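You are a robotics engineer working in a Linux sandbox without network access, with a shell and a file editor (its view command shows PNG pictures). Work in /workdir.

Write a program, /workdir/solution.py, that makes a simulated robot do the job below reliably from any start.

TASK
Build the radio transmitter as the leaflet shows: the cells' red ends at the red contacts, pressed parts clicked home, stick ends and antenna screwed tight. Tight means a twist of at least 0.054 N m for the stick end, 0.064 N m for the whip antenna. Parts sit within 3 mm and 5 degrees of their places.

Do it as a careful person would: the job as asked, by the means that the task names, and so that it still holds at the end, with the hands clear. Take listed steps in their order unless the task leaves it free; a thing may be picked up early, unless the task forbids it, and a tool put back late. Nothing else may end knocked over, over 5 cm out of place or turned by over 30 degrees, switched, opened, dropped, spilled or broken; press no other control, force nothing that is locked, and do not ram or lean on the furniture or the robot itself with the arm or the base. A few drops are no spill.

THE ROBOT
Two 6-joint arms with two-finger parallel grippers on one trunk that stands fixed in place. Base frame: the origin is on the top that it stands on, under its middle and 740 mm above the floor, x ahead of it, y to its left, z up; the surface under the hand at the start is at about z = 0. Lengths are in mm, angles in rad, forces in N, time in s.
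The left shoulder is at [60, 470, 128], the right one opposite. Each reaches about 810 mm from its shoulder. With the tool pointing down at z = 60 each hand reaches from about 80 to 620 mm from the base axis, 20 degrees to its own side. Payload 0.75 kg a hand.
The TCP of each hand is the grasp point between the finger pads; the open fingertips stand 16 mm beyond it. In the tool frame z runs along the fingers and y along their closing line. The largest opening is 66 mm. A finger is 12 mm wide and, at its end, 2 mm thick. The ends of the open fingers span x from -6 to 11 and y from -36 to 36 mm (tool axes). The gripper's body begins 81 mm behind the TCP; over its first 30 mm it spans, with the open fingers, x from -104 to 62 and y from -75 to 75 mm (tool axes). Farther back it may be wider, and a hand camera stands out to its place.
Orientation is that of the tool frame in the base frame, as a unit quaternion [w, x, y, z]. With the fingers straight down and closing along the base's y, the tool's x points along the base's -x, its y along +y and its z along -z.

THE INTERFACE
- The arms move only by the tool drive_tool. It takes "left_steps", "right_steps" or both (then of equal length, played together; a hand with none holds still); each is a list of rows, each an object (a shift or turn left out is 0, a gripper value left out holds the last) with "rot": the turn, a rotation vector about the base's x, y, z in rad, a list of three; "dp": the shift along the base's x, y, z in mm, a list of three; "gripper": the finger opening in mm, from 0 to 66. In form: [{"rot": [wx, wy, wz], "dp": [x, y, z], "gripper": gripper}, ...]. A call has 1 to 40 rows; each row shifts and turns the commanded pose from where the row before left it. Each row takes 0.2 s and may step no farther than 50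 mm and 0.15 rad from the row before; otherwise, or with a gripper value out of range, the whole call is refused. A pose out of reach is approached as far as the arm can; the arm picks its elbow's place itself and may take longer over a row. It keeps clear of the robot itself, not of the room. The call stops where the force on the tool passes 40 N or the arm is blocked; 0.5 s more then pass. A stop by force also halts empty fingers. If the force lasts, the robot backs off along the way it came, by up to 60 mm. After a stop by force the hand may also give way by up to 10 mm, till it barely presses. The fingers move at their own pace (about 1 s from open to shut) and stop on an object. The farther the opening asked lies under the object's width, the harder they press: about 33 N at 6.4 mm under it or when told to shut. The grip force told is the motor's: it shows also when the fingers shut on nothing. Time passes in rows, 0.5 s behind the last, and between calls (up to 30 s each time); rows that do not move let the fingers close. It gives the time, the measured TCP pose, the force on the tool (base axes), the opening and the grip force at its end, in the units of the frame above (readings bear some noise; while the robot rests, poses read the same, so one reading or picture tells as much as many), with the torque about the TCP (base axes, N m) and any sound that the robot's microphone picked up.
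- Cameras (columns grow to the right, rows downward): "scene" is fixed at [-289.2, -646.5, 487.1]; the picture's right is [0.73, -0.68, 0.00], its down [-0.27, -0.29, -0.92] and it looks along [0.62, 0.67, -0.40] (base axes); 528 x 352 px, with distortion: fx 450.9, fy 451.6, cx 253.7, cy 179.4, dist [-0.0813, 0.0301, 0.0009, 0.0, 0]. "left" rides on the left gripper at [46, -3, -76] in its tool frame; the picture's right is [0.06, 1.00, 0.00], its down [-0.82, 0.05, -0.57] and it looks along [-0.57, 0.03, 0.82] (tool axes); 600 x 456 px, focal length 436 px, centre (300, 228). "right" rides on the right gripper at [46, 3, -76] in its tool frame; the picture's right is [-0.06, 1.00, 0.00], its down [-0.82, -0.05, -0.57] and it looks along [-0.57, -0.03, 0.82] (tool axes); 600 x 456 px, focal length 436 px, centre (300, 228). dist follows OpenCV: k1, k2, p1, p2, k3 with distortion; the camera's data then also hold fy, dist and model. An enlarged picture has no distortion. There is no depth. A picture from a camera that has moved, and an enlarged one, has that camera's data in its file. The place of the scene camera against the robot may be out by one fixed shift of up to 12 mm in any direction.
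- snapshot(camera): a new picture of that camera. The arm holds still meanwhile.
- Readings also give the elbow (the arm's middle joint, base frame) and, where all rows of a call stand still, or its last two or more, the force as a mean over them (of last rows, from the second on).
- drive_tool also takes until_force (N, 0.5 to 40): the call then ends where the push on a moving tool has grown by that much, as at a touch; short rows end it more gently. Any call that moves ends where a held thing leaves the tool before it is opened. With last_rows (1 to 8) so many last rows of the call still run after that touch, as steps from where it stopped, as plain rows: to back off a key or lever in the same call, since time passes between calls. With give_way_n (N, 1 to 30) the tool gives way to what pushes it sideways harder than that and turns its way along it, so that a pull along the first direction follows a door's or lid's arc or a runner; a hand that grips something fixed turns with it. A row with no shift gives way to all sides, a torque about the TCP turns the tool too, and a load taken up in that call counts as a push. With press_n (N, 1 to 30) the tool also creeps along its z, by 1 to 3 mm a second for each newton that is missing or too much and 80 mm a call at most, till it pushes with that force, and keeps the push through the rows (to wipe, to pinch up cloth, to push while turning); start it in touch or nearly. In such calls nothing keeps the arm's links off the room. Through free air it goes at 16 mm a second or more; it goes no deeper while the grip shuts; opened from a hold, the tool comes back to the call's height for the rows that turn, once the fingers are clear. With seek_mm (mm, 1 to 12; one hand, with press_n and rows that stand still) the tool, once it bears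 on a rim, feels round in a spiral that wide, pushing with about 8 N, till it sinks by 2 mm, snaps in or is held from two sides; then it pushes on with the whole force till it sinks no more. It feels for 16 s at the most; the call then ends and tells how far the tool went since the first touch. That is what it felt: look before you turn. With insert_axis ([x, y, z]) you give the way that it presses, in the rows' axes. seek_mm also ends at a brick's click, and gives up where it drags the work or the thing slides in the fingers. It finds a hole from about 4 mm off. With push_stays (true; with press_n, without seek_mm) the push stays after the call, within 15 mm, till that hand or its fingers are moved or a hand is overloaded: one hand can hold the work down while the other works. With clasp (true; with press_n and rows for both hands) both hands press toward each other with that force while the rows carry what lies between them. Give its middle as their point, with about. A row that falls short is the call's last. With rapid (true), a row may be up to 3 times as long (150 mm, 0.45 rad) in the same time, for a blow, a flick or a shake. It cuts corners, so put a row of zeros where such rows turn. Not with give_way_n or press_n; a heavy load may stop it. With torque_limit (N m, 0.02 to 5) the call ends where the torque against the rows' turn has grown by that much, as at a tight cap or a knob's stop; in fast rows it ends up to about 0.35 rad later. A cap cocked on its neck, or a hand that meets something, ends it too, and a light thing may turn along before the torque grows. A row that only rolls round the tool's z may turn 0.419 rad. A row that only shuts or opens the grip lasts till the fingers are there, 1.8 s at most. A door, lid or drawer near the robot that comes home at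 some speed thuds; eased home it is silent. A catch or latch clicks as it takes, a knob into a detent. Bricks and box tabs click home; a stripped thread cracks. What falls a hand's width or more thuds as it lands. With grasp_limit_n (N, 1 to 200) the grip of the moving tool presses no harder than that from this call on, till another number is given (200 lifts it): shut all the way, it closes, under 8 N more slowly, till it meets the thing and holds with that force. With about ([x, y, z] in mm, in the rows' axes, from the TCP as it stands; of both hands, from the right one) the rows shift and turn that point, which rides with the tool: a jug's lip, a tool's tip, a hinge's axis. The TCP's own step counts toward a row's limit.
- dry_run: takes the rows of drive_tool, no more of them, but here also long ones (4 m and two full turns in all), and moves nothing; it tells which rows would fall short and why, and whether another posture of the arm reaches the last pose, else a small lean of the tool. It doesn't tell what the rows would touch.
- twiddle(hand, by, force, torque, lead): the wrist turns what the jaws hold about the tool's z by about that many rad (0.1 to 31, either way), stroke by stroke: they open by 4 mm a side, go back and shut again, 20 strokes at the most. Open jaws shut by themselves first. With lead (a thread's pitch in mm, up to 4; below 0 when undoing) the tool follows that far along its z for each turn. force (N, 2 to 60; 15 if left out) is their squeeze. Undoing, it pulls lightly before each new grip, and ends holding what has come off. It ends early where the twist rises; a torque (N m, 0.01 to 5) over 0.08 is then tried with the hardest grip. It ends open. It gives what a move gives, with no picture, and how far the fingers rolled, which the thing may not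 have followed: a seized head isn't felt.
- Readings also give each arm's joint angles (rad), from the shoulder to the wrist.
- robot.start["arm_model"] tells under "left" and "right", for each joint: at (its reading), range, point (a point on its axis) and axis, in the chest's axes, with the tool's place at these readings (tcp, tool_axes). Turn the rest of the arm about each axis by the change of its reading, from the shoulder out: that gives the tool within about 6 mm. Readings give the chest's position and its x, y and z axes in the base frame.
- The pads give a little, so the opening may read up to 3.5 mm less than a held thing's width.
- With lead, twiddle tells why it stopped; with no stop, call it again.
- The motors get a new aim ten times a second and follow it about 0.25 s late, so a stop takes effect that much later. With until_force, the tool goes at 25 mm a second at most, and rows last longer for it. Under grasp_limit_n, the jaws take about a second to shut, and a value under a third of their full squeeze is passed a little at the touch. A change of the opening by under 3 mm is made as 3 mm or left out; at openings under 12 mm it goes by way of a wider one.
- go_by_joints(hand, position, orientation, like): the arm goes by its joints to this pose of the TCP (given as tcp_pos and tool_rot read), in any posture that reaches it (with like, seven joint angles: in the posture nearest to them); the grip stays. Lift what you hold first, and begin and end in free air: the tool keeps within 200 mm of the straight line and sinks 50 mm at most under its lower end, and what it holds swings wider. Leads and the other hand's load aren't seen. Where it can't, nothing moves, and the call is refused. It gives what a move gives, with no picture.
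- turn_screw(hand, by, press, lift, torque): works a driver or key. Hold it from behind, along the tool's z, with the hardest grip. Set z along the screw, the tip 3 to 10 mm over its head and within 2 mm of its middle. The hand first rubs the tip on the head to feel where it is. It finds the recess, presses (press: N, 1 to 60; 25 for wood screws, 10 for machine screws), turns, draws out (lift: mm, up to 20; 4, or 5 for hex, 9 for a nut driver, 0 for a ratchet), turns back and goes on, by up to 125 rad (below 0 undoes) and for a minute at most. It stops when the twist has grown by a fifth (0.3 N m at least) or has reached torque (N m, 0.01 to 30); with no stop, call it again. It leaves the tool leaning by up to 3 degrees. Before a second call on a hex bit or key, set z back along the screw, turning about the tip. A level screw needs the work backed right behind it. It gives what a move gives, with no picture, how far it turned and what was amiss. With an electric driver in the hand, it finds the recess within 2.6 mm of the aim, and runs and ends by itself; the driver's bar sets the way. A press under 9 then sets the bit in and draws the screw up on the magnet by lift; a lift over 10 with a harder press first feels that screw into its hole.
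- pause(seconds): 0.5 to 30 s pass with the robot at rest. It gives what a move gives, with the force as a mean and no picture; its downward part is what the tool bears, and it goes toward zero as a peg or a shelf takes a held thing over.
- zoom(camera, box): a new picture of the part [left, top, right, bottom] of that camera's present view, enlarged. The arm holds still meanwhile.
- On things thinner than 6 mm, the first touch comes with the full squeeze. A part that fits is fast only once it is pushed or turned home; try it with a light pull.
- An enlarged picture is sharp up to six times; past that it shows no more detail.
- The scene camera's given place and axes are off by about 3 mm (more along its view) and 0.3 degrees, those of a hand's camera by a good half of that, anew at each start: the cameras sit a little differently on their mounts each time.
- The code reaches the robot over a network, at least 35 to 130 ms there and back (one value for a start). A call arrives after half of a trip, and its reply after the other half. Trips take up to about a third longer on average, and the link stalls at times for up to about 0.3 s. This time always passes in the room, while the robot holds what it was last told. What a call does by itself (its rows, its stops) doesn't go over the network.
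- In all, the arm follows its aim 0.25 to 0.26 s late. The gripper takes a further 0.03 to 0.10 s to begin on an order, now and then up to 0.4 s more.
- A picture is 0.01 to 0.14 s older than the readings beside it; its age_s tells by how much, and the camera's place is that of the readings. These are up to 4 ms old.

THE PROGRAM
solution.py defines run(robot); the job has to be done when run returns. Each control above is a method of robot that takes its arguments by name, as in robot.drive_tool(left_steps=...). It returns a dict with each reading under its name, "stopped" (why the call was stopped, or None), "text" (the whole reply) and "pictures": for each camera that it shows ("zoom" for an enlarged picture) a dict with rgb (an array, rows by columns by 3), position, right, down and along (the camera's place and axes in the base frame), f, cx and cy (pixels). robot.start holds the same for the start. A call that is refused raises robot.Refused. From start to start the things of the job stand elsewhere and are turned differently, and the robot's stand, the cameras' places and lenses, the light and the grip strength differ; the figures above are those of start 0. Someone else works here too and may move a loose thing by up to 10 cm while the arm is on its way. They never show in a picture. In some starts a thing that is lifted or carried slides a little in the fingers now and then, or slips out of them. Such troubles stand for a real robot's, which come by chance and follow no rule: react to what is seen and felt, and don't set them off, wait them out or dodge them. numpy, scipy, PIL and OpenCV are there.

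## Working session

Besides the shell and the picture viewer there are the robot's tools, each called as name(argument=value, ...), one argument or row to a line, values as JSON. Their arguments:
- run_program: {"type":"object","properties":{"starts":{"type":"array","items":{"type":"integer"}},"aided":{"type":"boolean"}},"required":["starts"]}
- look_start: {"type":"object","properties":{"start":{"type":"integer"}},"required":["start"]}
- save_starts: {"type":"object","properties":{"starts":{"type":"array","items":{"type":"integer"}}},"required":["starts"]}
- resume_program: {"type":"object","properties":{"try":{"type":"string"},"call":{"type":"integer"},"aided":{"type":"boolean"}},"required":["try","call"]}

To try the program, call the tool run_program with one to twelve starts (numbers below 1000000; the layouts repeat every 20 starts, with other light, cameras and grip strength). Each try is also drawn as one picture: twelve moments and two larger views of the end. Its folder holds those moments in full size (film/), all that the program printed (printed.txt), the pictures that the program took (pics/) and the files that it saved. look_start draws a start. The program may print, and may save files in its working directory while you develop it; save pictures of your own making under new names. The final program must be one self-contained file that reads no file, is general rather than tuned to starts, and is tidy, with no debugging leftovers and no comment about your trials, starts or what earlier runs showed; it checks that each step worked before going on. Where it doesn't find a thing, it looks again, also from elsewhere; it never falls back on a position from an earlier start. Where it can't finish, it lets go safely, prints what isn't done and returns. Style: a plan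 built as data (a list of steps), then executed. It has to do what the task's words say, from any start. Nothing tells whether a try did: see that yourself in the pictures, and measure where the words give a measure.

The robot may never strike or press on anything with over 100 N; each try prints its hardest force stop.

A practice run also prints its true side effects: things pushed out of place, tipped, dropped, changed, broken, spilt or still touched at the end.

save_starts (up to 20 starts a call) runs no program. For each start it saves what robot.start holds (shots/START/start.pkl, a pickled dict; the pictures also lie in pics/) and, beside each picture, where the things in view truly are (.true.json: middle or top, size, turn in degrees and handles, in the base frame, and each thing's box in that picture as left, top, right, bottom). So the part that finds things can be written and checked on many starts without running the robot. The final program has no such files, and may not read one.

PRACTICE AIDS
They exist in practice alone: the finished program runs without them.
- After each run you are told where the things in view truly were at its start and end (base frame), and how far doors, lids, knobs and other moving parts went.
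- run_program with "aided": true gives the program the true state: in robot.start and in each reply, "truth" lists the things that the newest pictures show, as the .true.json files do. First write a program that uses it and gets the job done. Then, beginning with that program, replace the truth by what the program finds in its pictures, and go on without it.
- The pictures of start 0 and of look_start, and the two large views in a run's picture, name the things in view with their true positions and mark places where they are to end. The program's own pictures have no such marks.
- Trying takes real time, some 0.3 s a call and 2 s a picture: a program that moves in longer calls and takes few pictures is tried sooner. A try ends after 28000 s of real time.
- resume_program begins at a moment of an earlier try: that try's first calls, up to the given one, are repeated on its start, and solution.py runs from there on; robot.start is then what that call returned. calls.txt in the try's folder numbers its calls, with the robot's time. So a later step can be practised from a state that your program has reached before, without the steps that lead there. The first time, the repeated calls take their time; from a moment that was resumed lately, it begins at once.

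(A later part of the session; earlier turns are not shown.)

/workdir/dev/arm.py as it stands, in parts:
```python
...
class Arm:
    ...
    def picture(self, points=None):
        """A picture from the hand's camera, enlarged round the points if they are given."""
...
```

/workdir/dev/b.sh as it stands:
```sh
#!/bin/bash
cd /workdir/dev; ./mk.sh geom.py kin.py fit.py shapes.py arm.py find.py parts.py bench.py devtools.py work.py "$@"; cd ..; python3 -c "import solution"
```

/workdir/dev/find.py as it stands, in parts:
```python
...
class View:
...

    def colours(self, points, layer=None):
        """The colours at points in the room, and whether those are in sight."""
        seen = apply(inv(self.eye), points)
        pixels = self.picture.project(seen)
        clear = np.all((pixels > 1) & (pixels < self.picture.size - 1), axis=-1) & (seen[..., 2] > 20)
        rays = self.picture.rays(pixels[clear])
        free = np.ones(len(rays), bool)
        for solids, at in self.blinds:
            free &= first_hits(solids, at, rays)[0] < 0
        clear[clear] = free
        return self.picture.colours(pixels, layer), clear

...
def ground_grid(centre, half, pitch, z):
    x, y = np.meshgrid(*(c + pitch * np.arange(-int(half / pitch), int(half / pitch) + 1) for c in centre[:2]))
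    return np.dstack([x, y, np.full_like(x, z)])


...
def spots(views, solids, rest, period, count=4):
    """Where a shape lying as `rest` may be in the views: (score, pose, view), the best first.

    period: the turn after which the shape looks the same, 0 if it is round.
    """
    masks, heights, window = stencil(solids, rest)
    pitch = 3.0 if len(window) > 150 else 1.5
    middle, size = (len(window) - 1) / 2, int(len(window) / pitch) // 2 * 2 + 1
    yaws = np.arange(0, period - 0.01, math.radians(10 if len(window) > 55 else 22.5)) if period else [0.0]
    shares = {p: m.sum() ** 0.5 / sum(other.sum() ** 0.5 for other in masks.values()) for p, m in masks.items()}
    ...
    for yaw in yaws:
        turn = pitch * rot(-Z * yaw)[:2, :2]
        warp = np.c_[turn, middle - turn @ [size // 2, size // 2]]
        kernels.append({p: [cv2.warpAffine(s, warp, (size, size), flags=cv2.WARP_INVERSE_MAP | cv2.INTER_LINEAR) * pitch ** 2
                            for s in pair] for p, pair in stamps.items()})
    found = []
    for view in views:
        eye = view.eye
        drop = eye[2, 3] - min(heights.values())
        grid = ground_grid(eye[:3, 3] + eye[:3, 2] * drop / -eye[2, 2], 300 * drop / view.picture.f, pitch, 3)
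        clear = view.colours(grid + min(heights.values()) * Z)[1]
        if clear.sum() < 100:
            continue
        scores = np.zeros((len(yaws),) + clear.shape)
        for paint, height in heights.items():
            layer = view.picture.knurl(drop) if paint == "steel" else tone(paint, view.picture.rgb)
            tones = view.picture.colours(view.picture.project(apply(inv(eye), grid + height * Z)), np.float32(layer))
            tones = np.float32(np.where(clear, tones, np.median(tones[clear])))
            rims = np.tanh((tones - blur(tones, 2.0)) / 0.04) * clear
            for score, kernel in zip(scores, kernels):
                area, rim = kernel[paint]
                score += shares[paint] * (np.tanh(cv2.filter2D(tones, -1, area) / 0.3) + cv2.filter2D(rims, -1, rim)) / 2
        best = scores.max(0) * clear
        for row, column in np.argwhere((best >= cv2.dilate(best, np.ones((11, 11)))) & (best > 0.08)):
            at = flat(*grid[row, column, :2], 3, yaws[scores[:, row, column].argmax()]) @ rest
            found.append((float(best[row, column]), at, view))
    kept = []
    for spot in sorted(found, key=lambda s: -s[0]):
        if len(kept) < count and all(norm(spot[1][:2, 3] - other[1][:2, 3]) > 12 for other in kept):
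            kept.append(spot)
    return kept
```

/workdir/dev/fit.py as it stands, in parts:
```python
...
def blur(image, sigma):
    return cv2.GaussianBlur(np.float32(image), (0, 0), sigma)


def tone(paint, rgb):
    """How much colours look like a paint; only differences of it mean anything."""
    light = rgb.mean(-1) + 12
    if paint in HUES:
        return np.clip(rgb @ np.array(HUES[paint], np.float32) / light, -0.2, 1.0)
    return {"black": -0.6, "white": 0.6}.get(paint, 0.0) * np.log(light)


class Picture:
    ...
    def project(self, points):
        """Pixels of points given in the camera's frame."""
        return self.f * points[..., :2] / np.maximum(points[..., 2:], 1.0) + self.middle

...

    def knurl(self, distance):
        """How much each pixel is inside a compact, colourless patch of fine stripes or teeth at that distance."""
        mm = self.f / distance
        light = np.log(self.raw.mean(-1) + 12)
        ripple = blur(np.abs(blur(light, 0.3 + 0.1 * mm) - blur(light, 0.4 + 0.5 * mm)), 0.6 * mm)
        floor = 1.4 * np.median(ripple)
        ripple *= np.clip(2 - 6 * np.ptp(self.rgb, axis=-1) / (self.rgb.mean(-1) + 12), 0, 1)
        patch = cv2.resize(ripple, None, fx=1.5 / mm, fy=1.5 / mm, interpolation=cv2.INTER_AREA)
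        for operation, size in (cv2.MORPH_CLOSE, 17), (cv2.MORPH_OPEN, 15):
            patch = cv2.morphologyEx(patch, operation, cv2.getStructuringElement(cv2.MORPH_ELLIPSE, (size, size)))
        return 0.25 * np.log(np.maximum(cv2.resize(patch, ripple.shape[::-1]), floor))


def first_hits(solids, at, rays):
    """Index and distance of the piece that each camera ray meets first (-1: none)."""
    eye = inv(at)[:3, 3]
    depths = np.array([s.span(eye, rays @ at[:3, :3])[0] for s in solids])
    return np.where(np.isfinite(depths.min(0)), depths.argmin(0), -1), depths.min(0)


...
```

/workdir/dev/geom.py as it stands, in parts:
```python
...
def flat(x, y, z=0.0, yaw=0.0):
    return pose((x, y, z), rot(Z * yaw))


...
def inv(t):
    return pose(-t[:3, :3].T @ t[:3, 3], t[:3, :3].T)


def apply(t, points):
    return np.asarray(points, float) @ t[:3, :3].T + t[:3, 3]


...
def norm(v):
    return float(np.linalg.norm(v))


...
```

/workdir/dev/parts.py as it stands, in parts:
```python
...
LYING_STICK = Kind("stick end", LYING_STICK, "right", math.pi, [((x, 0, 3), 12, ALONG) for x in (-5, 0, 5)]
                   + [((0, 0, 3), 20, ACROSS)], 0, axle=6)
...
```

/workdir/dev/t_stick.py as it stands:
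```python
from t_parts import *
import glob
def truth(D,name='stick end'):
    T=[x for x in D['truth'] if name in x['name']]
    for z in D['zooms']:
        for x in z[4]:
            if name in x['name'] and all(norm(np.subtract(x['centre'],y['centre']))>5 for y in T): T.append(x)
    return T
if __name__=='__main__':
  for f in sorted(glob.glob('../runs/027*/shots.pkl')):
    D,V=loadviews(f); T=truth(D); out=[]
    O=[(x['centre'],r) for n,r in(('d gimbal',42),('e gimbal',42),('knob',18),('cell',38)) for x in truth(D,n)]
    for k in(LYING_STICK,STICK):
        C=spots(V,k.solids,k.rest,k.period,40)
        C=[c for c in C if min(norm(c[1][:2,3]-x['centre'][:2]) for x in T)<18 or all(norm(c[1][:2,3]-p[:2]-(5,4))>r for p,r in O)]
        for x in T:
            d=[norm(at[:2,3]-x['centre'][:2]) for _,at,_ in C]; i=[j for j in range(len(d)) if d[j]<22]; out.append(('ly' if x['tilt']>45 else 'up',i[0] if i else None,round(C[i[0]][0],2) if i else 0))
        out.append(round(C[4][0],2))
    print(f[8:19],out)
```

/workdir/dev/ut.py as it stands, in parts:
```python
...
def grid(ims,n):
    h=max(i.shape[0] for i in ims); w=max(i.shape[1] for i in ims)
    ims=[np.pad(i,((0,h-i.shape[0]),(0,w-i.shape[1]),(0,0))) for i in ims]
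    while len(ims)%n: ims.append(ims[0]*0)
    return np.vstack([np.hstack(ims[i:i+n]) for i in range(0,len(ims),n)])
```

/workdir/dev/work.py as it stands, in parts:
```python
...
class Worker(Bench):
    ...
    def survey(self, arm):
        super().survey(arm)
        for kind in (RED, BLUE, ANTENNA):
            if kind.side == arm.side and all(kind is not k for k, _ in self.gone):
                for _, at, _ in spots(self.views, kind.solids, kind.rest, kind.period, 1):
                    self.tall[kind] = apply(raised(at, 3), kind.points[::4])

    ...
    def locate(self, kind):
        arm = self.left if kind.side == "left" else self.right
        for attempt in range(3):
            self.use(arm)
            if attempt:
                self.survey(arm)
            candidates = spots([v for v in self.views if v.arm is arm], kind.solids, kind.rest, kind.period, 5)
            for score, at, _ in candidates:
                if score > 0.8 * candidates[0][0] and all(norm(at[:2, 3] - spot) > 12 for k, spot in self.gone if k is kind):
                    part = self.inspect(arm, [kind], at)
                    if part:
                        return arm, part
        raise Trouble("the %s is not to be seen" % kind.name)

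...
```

View /workdir/pics/a.png

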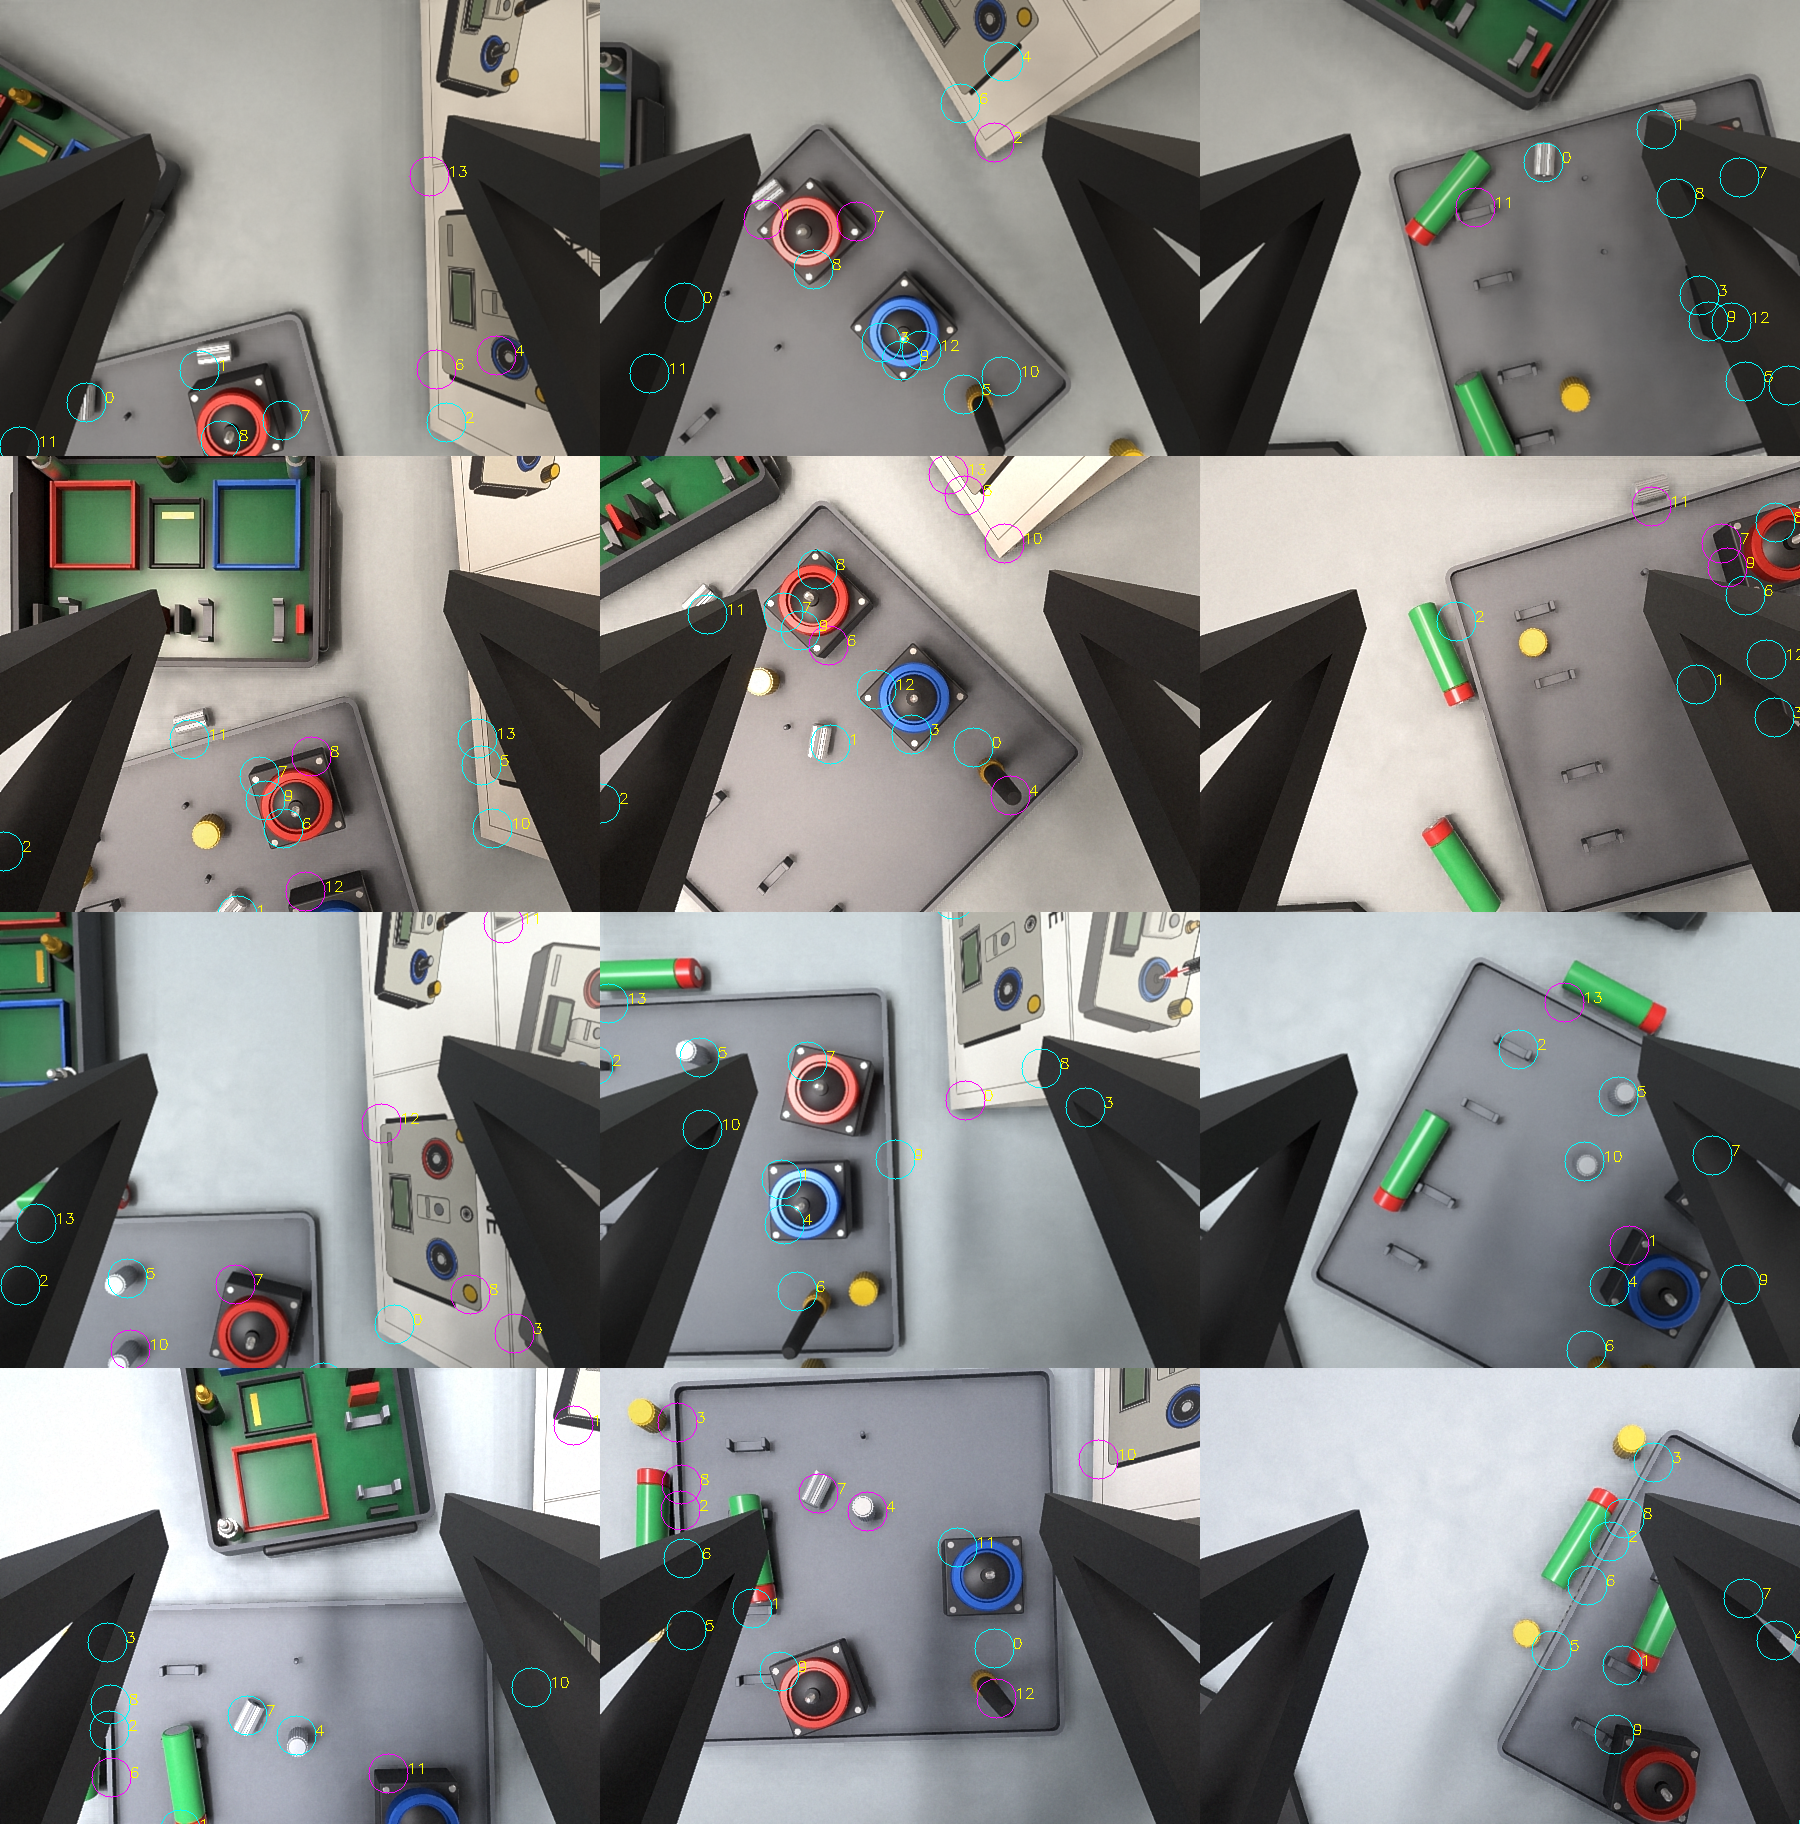

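```bash
cd /workdir/dev; python3 - <<'E'
s=open('fit.py').read()
a=s.index("    def knurl(self, distance):"); b=s.index("def first_hits")
s=s[:a].rstrip()+"\n\n\n"+s[b:]
open('fit.py','w').write(s)
s=open('find.py').read()
s=s.replace('''            layer = view.picture.knurl(drop) if paint == "steel" else tone(paint, view.picture.rgb)
            tones = view.picture.colours(view.picture.project(apply(inv(eye), grid + height * Z)), np.float32(layer))
''','''            layer = np.float32(tone(paint, view.picture.rgb))
            tones = view.picture.colours(view.picture.project(apply(inv(eye), grid + height * Z)), layer)
''')
s=s.replace('''        grid = ground_grid(eye[:3, 3] + eye[:3, 2] * drop / -eye[2, 2], 300 * drop / view.picture.f, pitch, 3)
''','''        grid = view.ground(min(heights.values()), pitch)
''').replace('''        drop = eye[2, 3] - min(heights.values())
''','')
s=s.replace('''    def colours(self, points, layer=None):
        """The colours at points in the room''','''    def ground(self, height, pitch):
        """A grid on the table under what the picture shows at that height."""
        eye = self.eye
        drop = eye[2, 3] - height
        return ground_grid(eye[:3, 3] + eye[:3, 2] * drop / -eye[2, 2], 300 * drop / self.picture.f, pitch, 3)

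    def colours(self, points, layer=None):
        """The colours at points in the room''')
a=s.index("        best = scores.max(0) * clear")
s=s[:a]+'''        found += peaks(scores * clear, grid, yaws, rest)
    return best_apart(found, count)


def peaks(scores, grid, yaws, rest):
    best = scores.max(0)
    return [(float(best[row, column]), flat(*grid[row, column], yaws[scores[:, row, column].argmax()]) @ rest)
            for row, column in np.argwhere((best >= cv2.dilate(best, np.ones((11, 11)))) & (best > 0.08))]


def best_apart(found, count):
    kept = []
    for spot in sorted(found, key=lambda s: -s[0]):
        if len(kept) < count and all(norm(spot[1][:2, 3] - other[1][:2, 3]) > 12 for other in kept):
            kept.append(spot)
    return kept


def knurled_spots(views, lying, count=4):
    """Where a stick end may be. Steel has no colour, so it goes by the run of the edges: stripes, or a ring."""
    points = ground_grid((0, 0), 18, 1.0, 0.0)[..., :2] @ (1, 1j)
    yaws, stamps = np.arange(12 if lying else 1) * math.pi / 12, []
    for yaw in yaws:
        along, across = np.abs((points / np.exp(1j * yaw)).real), np.abs((points / np.exp(1j * yaw)).imag)
        if lying:
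            zones = (-0.6, (along < 9) & (across < 5.5)), (0.4, np.exp(-(along - 10) ** 2) * (across < 5)), \\
                (0.3, (along > 12) & (across < 6))
        else:
            zones = (1.1, np.exp(-2 * (np.abs(points) - 5.6) ** 2)),
        turn = np.exp(2j * (yaw if lying else np.angle(points)))
        stamps.append(turn * sum(weight * zone / zone.sum() for weight, zone in zones))
    found, height = [], 6 if lying else 20
    for view in views:
        light = blur(np.log(view.picture.raw.mean(-1) + 12), 0.3 + 0.25 * view.picture.f / view.eye[2, 3])
        fine = view.ground(height, 0.5)
        light = view.picture.colours(view.picture.project(apply(inv(view.eye), fine + height * Z)), light)
        slope = np.gradient(light, axis=1) + 1j * np.gradient(light, axis=0)
        run = slope ** 2 / (np.abs(slope) ** 2 + (0.012 + 3 * np.median(np.abs(slope))) ** 2)
        clear = view.colours(fine[::2, ::2] + height * Z)[1]
        run = [blur(part, 0.8)[::2, ::2] * clear for part in (run.real, run.imag)]
        scores = np.array([cv2.filter2D(run[0], -1, s.real) + cv2.filter2D(run[1], -1, s.imag) for s in stamps])
        found += peaks(scores * clear, fine[::2, ::2], yaws, np.eye(4))
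    return best_apart(found, count)
'''
s=s.replace("(score, pose, view), the best first","(score, pose), the best first")
open('find.py','w').write(s)
for f in('bench.py','work.py'):
    s=open(f).read(); s=s.replace("for score, at, _ in","for score, at in").replace("for _, at, _ in","for _, at in"); open(f,'w').write(s)
s=open('t_stick.py').read()
s=s.replace("C=spots(V,k.solids,k.rest,k.period,40)","C=knurled_spots(V,k is LYING_STICK,40)").replace("for _,at,_ in C","for _,at in C").replace("for x in T:\n            d=","for x in [x for x in T if (x['tilt']>45)==(k is LYING_STICK)]:\n            d=").replace("out.append(round(C[4][0],2))","out.append([round(c[0],2) for c in C if min(norm(c[1][:2,3]-x['centre'][:2]) for x in T)>22][:2])")
open('t_stick.py','w').write(s)
E
time python3 t_stick.py
```

```text
027_start21 [('ly', 0, 0.5), [0.44, 0.43], ('up', 1, 0.74), [0.83, 0.69]]
027_start22 [('ly', 1, 0.63), ('ly', 0, 0.68), [0.46, 0.38], [0.77, 0.62]]
027_start23 [('ly', 0, 0.61), [0.44, 0.35], ('up', 2, 0.77), [0.84, 0.82]]
027_start24 [('ly', 0, 0.66), ('ly', 1, 0.63), [0.35, 0.34], [0.62, 0.36]]
027_start25 [('ly', 0, 0.69), ('ly', 1, 0.64), [0.4, 0.33], [0.54, 0.54]]
027_start26 [('ly', 0, 0.61), ('ly', 1, 0.57), [0.38, 0.33], [0.62, 0.59]]
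027_start27 [('ly', 1, 0.45), ('ly', 0, 0.65), [0.39, 0.36], [0.63, 0.54]]
027_start28 [('ly', 1, 0.5), ('ly', 0, 0.61), [0.45, 0.41], [0.84, 0.61]]
027_start29 [('ly', 1, 0.4), ('ly', 0, 0.52), [0.3, 0.3], [0.51, 0.49]]
027_start30 [[0.39, 0.38], ('up', 1, 0.9), ('up', 0, 0.91), [0.65, 0.63]]
027_start32 [[0.4, 0.35], ('up', 1, 0.73), ('up', 0, 0.77), [0.55, 0.44]]
027_start36 [('ly', 0, 0.51), [0.4, 0.4], ('up', 0, 0.74), [0.55, 0.53]]
real	0m23.503s
user	0m35.547s
sys	0m0.830s
```

```bash
cd /workdir/dev; wc -l *.py; cat b.sh L.sh; cat geom.py kin.py
```

```text
   249 arm.py
    54 ba0.py
    39 base.py
   100 bench.py
    55 dbg.py
    35 devtools.py
    33 e1.py
    15 e10.py
    80 e2.py
    15 e3.py
    17 e4.py
    33 e5.py
    15 e6.py
    28 e7.py
    15 e8.py
    35 e9.py
   142 find.py
   177 fit.py
   173 geom.py
    21 k1.py
    35 k2.py
    29 k3.py
    34 k4.py
    11 k5.py
    22 k6.py
     8 k7.py
    52 kin.py
    19 kin0.py
    37 m_case.py
    11 m_case2.py
    19 m_finger.py
    14 m_finger2.py
    56 m_parts.py
    70 parts.py
     7 plot.py
    69 shapes.py
     7 sheet.py
     6 t2.py
    24 t3.py
     5 t4.py
    11 t5.py
    19 t_case.py
    13 t_parts.py
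    19 t_stick.py
    12 ut.py
   282 work.py
  2222 total
#!/bin/bash
cd /workdir/dev; ./mk.sh geom.py kin.py fit.py shapes.py arm.py find.py parts.py bench.py devtools.py work.py "$@"; cd ..; python3 -c "import solution"
#!/bin/bash
grep -v -E "${2:-study|   down|   pic|STATE|   ease}" /workdir/runs/$1*/log.txt | sed 's/array//g; s/  */ /g; s/\[ /[/g; s/ \]/]/g' | cut -c1-${3:-210}
import math
from itertools import pairwise, product

import cv2
import numpy as np
from scipy.optimize import least_squares
from scipy.spatial import ConvexHull
from scipy.spatial.transform import Rotation

import pickle, time, traceback  # dev
np.set_printoptions(precision=2, suppress=True, linewidth=200)  # dev
LOG, VIEWS, DEG = [], [], np.array([1, 1, 1, 57.3, 57.3, 57.3])  # dev
def note(*a):  # dev
    if not LOG: return  # dev
    print(*[round(x, 2) if isinstance(x, float) else x for x in a], file=LOG[0], flush=True)  # dev
# ---------------------------------------------------------------- poses

X, Y, Z = np.eye(3)


def rot(vector):
    return Rotation.from_rotvec(np.asarray(vector, float)).as_matrix()


def rotvec(matrix):
    return Rotation.from_matrix(matrix).as_rotvec()


def pose(position=(0, 0, 0), turn=None):
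    out = np.eye(4)
    out[:3, 3] = position
    if turn is not None:
        out[:3, :3] = turn
    return out


def flat(x, y, z=0.0, yaw=0.0):
    return pose((x, y, z), rot(Z * yaw))


def raised(t, height):
    return pose(Z * height) @ t


def inv(t):
    return pose(-t[:3, :3].T @ t[:3, 3], t[:3, :3].T)


def apply(t, points):
    return np.asarray(points, float) @ t[:3, :3].T + t[:3, 3]


def nudge(t, step):
    """The pose t shifted by step[:3] and turned by step[3:] about its own origin."""
    return pose(t[:3, 3] + step[:3], rot(step[3:]) @ t[:3, :3])


def offset(a, b):
    """The step that nudges a to b."""
    return np.r_[b[:3, 3] - a[:3, 3], rotvec(b[:3, :3] @ a[:3, :3].T)]


def norm(v):
    return float(np.linalg.norm(v))


def unit(v):
    return np.asarray(v, float) / max(norm(v), 1e-9)


def wrap(angle, period=2 * math.pi):
    return (angle + period / 2) % period - period / 2


def heading(v):
    return math.atan2(v[1], v[0])


def swing(a, b):
    """The smallest rotation that takes direction a to direction b."""
    axis = np.cross(unit(a), unit(b))
    return rot(unit(axis) * math.atan2(norm(axis), float(unit(a) @ unit(b))))


# ---------------------------------------------------------------- shapes


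class Solid:
    """A convex piece of one paint, less its holes. Its outline is what pictures are matched against."""

    def __init__(self, points, paint, holes=()):
        self.points, self.paint, self.holes = np.asarray(points, float), paint, list(holes)
        hull = ConvexHull(self.points)
        normals = hull.equations[:, :3]
        self.planes = np.unique(hull.equations.round(5), axis=0)
        face, corner = np.nonzero(hull.neighbors > np.arange(len(normals))[:, None])
        other = hull.neighbors[face, corner]
        bent = np.einsum("ij,ij->i", normals[face], normals[other]) < 0.99995
        face, corner, other = face[bent], corner[bent], other[bent]
        self.a = self.points[hull.simplices[face, (corner + 1) % 3]]
        self.b = self.points[hull.simplices[face, (corner + 2) % 3]]
        self.sides = normals[face], normals[other]
        self.centre = (self.points.min(0) + self.points.max(0)) / 2
        self.radius = np.linalg.norm(self.points - self.centre, axis=1).max()

    def moved(self, t):
        return Solid(apply(t, self.points), self.paint, [hole.moved(t) for hole in self.holes])

    def span(self, eye, rays):
        """How far each unit ray from the eye runs till it enters the piece, and till it leaves it."""
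        enter, leave = np.full((2, len(rays)), np.inf)
        to = self.centre - eye
        near = np.nonzero(to @ to - (rays @ to) ** 2 < self.radius ** 2)[0]
        if len(near):
            slope = rays[near] @ self.planes[:, :3].T
            t = -(self.planes[:, :3] @ eye + self.planes[:, 3]) / np.where(slope == 0, 1e-12, slope)
            first, last = np.where(slope < 0, t, -np.inf).max(1), np.where(slope < 0, np.inf, t).min(1)
            for hole in self.holes:
                start, end = hole.span(eye, rays[near])
                first = np.where(start < first + 0.01, np.maximum(first, end), first)
            enter[near], leave[near] = np.where((first < last - 0.01) & (first > 0), first, np.inf), last
        return enter, leave

    def edges(self, eye):
        """The edges that may bound the piece as seen from the eye, a point beside each, and which side that is on."""
        facing = [np.einsum("ij,ij->i", side, eye - self.a) > 0 for side in self.sides]
        yield self.a[facing[0] != facing[1]], self.b[facing[0] != facing[1]], self.centre, 1
        for hole in self.holes:
            mouth = np.einsum("ij,ij->i", *hole.sides) < 0.5
            yield hole.a[mouth], hole.b[mouth], hole.centre, -1

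    def distance(self, points):
        """Roughly how far points lie outside the piece."""
        return (points @ self.planes[:, :3].T + self.planes[:, 3]).max(-1)


def slab(x, y, z, paint, corner=0.0, holes=()):
    """A box over the ranges x, y and z, its upright edges rounded by corner."""
    ring = [(cx + corner * math.cos(a), cy + corner * math.sin(a))
            for k, (cx, cy) in enumerate([(x[1] - corner, y[1] - corner), (x[0] + corner, y[1] - corner),
                                          (x[0] + corner, y[0] + corner), (x[1] - corner, y[0] + corner)])
            for a in (k + np.linspace(0, 1, 5 if corner else 1)) * math.pi / 2]
    return Solid([(px, py, pz) for px, py in ring for pz in z], paint, holes)


def lathe(profile, paint, at=(0, 0), sides=32, holes=()):
    """An upright round piece; the profile lists (radius, height)."""
    angles = np.arange(sides) * 2 * math.pi / sides
    return Solid([(at[0] + r * math.cos(a), at[1] + r * math.sin(a), z) for r, z in profile for a in angles],
                 paint, holes)


def bar(profile, span, paint, place=None):
    """A profile of (x, z) drawn out along y, then placed."""
    points = [(x, y, z) for x, z in profile for y in span]
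    return Solid(points if place is None else apply(place, points), paint)


def fence(centre, inner, wall, z, lead, paint):
    """Four walls round a pocket of half sizes inner, their top inner edges bevelled by lead."""
    walls = []
    for k in range(4):
        near, half = inner[k % 2], inner[1 - k % 2] + wall
        profile = [(near, z[0]), (near + wall, z[0]), (near + wall, z[1]), (near + lead[0], z[1]),
                   (near, z[1] - lead[1])]
        walls.append(bar(profile, (-half, half), paint, flat(*centre, 0, k * math.pi / 2)))
    return walls


def cloud(solids):
    """Points along the edges of a shape, about 1.5 mm apart."""
    points = np.vstack([np.linspace(a, b, int(norm(b - a) / 1.5) + 2) for s in solids for a, b in zip(s.a, s.b)])
    return points[np.unique((points / 1.2).round(), axis=0, return_index=True)[1]]
from geom import *

# ---------------------------------------------------------------- the arms' geometry

SHOULDER = {"left": np.array([60.0, 470.0, 128.0]), "right": np.array([60.0, -470.0, 128.0])}
UPPER_ARM, FOREARM, HAND = np.array([60.0, 0.0, 300.0]), 300.0, 199.7
LIMITS = np.array([[-1.335, -1.7, 0.42, -3.0, 0.12, -3.05], [1.335, 1.17, 3.05, 3.0, 2.15, 3.05]])
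TOOL = rot(Y * math.pi / 2)


def chain(side, q):
    """The tool's pose, and each joint's axis and a point on it."""
    turn, point = np.eye(3), SHOULDER[side]
    axes, points = [], []
    for axis, angle, link in zip((Z, Y, Y, X, Y, X), q - (0, 0, math.pi / 2, 0, 0, 0),
                                 (0 * X, UPPER_ARM, FOREARM * X, 0 * X, 0 * X, HAND * X)):
        axes.append(turn @ axis)
        points.append(point)
        i, j = (1, 2) if axis is X else (2, 0) if axis is Y else (0, 1)
        step = np.eye(3)
        step[i, i] = step[j, j] = math.cos(angle)
        step[j, i], step[i, j] = math.sin(angle), -math.sin(angle)
        turn = turn @ step
        point = point + turn @ link
    return pose(point, turn @ TOOL), np.array(axes), np.array(points)


def forward(side, q):
    return chain(side, q)[0]


def jacobian(side, q):
    tool, axes, points = chain(side, q)
    return np.c_[np.cross(axes, tool[:3, 3] - points), axes].T


def backward(side, tool):
    """Joint angles for a tool pose; beyond the reach the arm comes out straight."""
    wrist = tool[:3, 3] - HAND * tool[:3, 2] - SHOULDER[side]
    waist, span, upper = heading(wrist), norm(wrist), norm(UPPER_ARM)
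    crank = math.atan2(UPPER_ARM[0], UPPER_ARM[2])
    bend = math.acos(np.clip((span ** 2 - upper ** 2 - FOREARM ** 2) / (2 * upper * FOREARM), -1, 1))
    lift = math.atan2(norm(wrist[:2]), wrist[2]) - crank \
        - math.atan2(FOREARM * math.sin(bend), upper + FOREARM * math.cos(bend))
    m = (rot(Z * waist) @ rot(Y * (lift + bend + crank - math.pi / 2))).T @ tool[:3, :3] @ TOOL.T
    return np.array([waist, lift, bend + crank, math.atan2(m[1, 0], -m[2, 0]),
                     math.acos(np.clip(m[0, 0], -1, 1)), math.atan2(m[0, 1], m[0, 2])])


def grip_turn(azimuth, lean=0.0):
    """A tool pointing down, its camera toward azimuth; lean swings the fingertips to the camera's side."""
    return rot(Z * (azimuth - math.pi)) @ rot(Y * lean) @ np.diag([-1.0, 1.0, -1.0])
```

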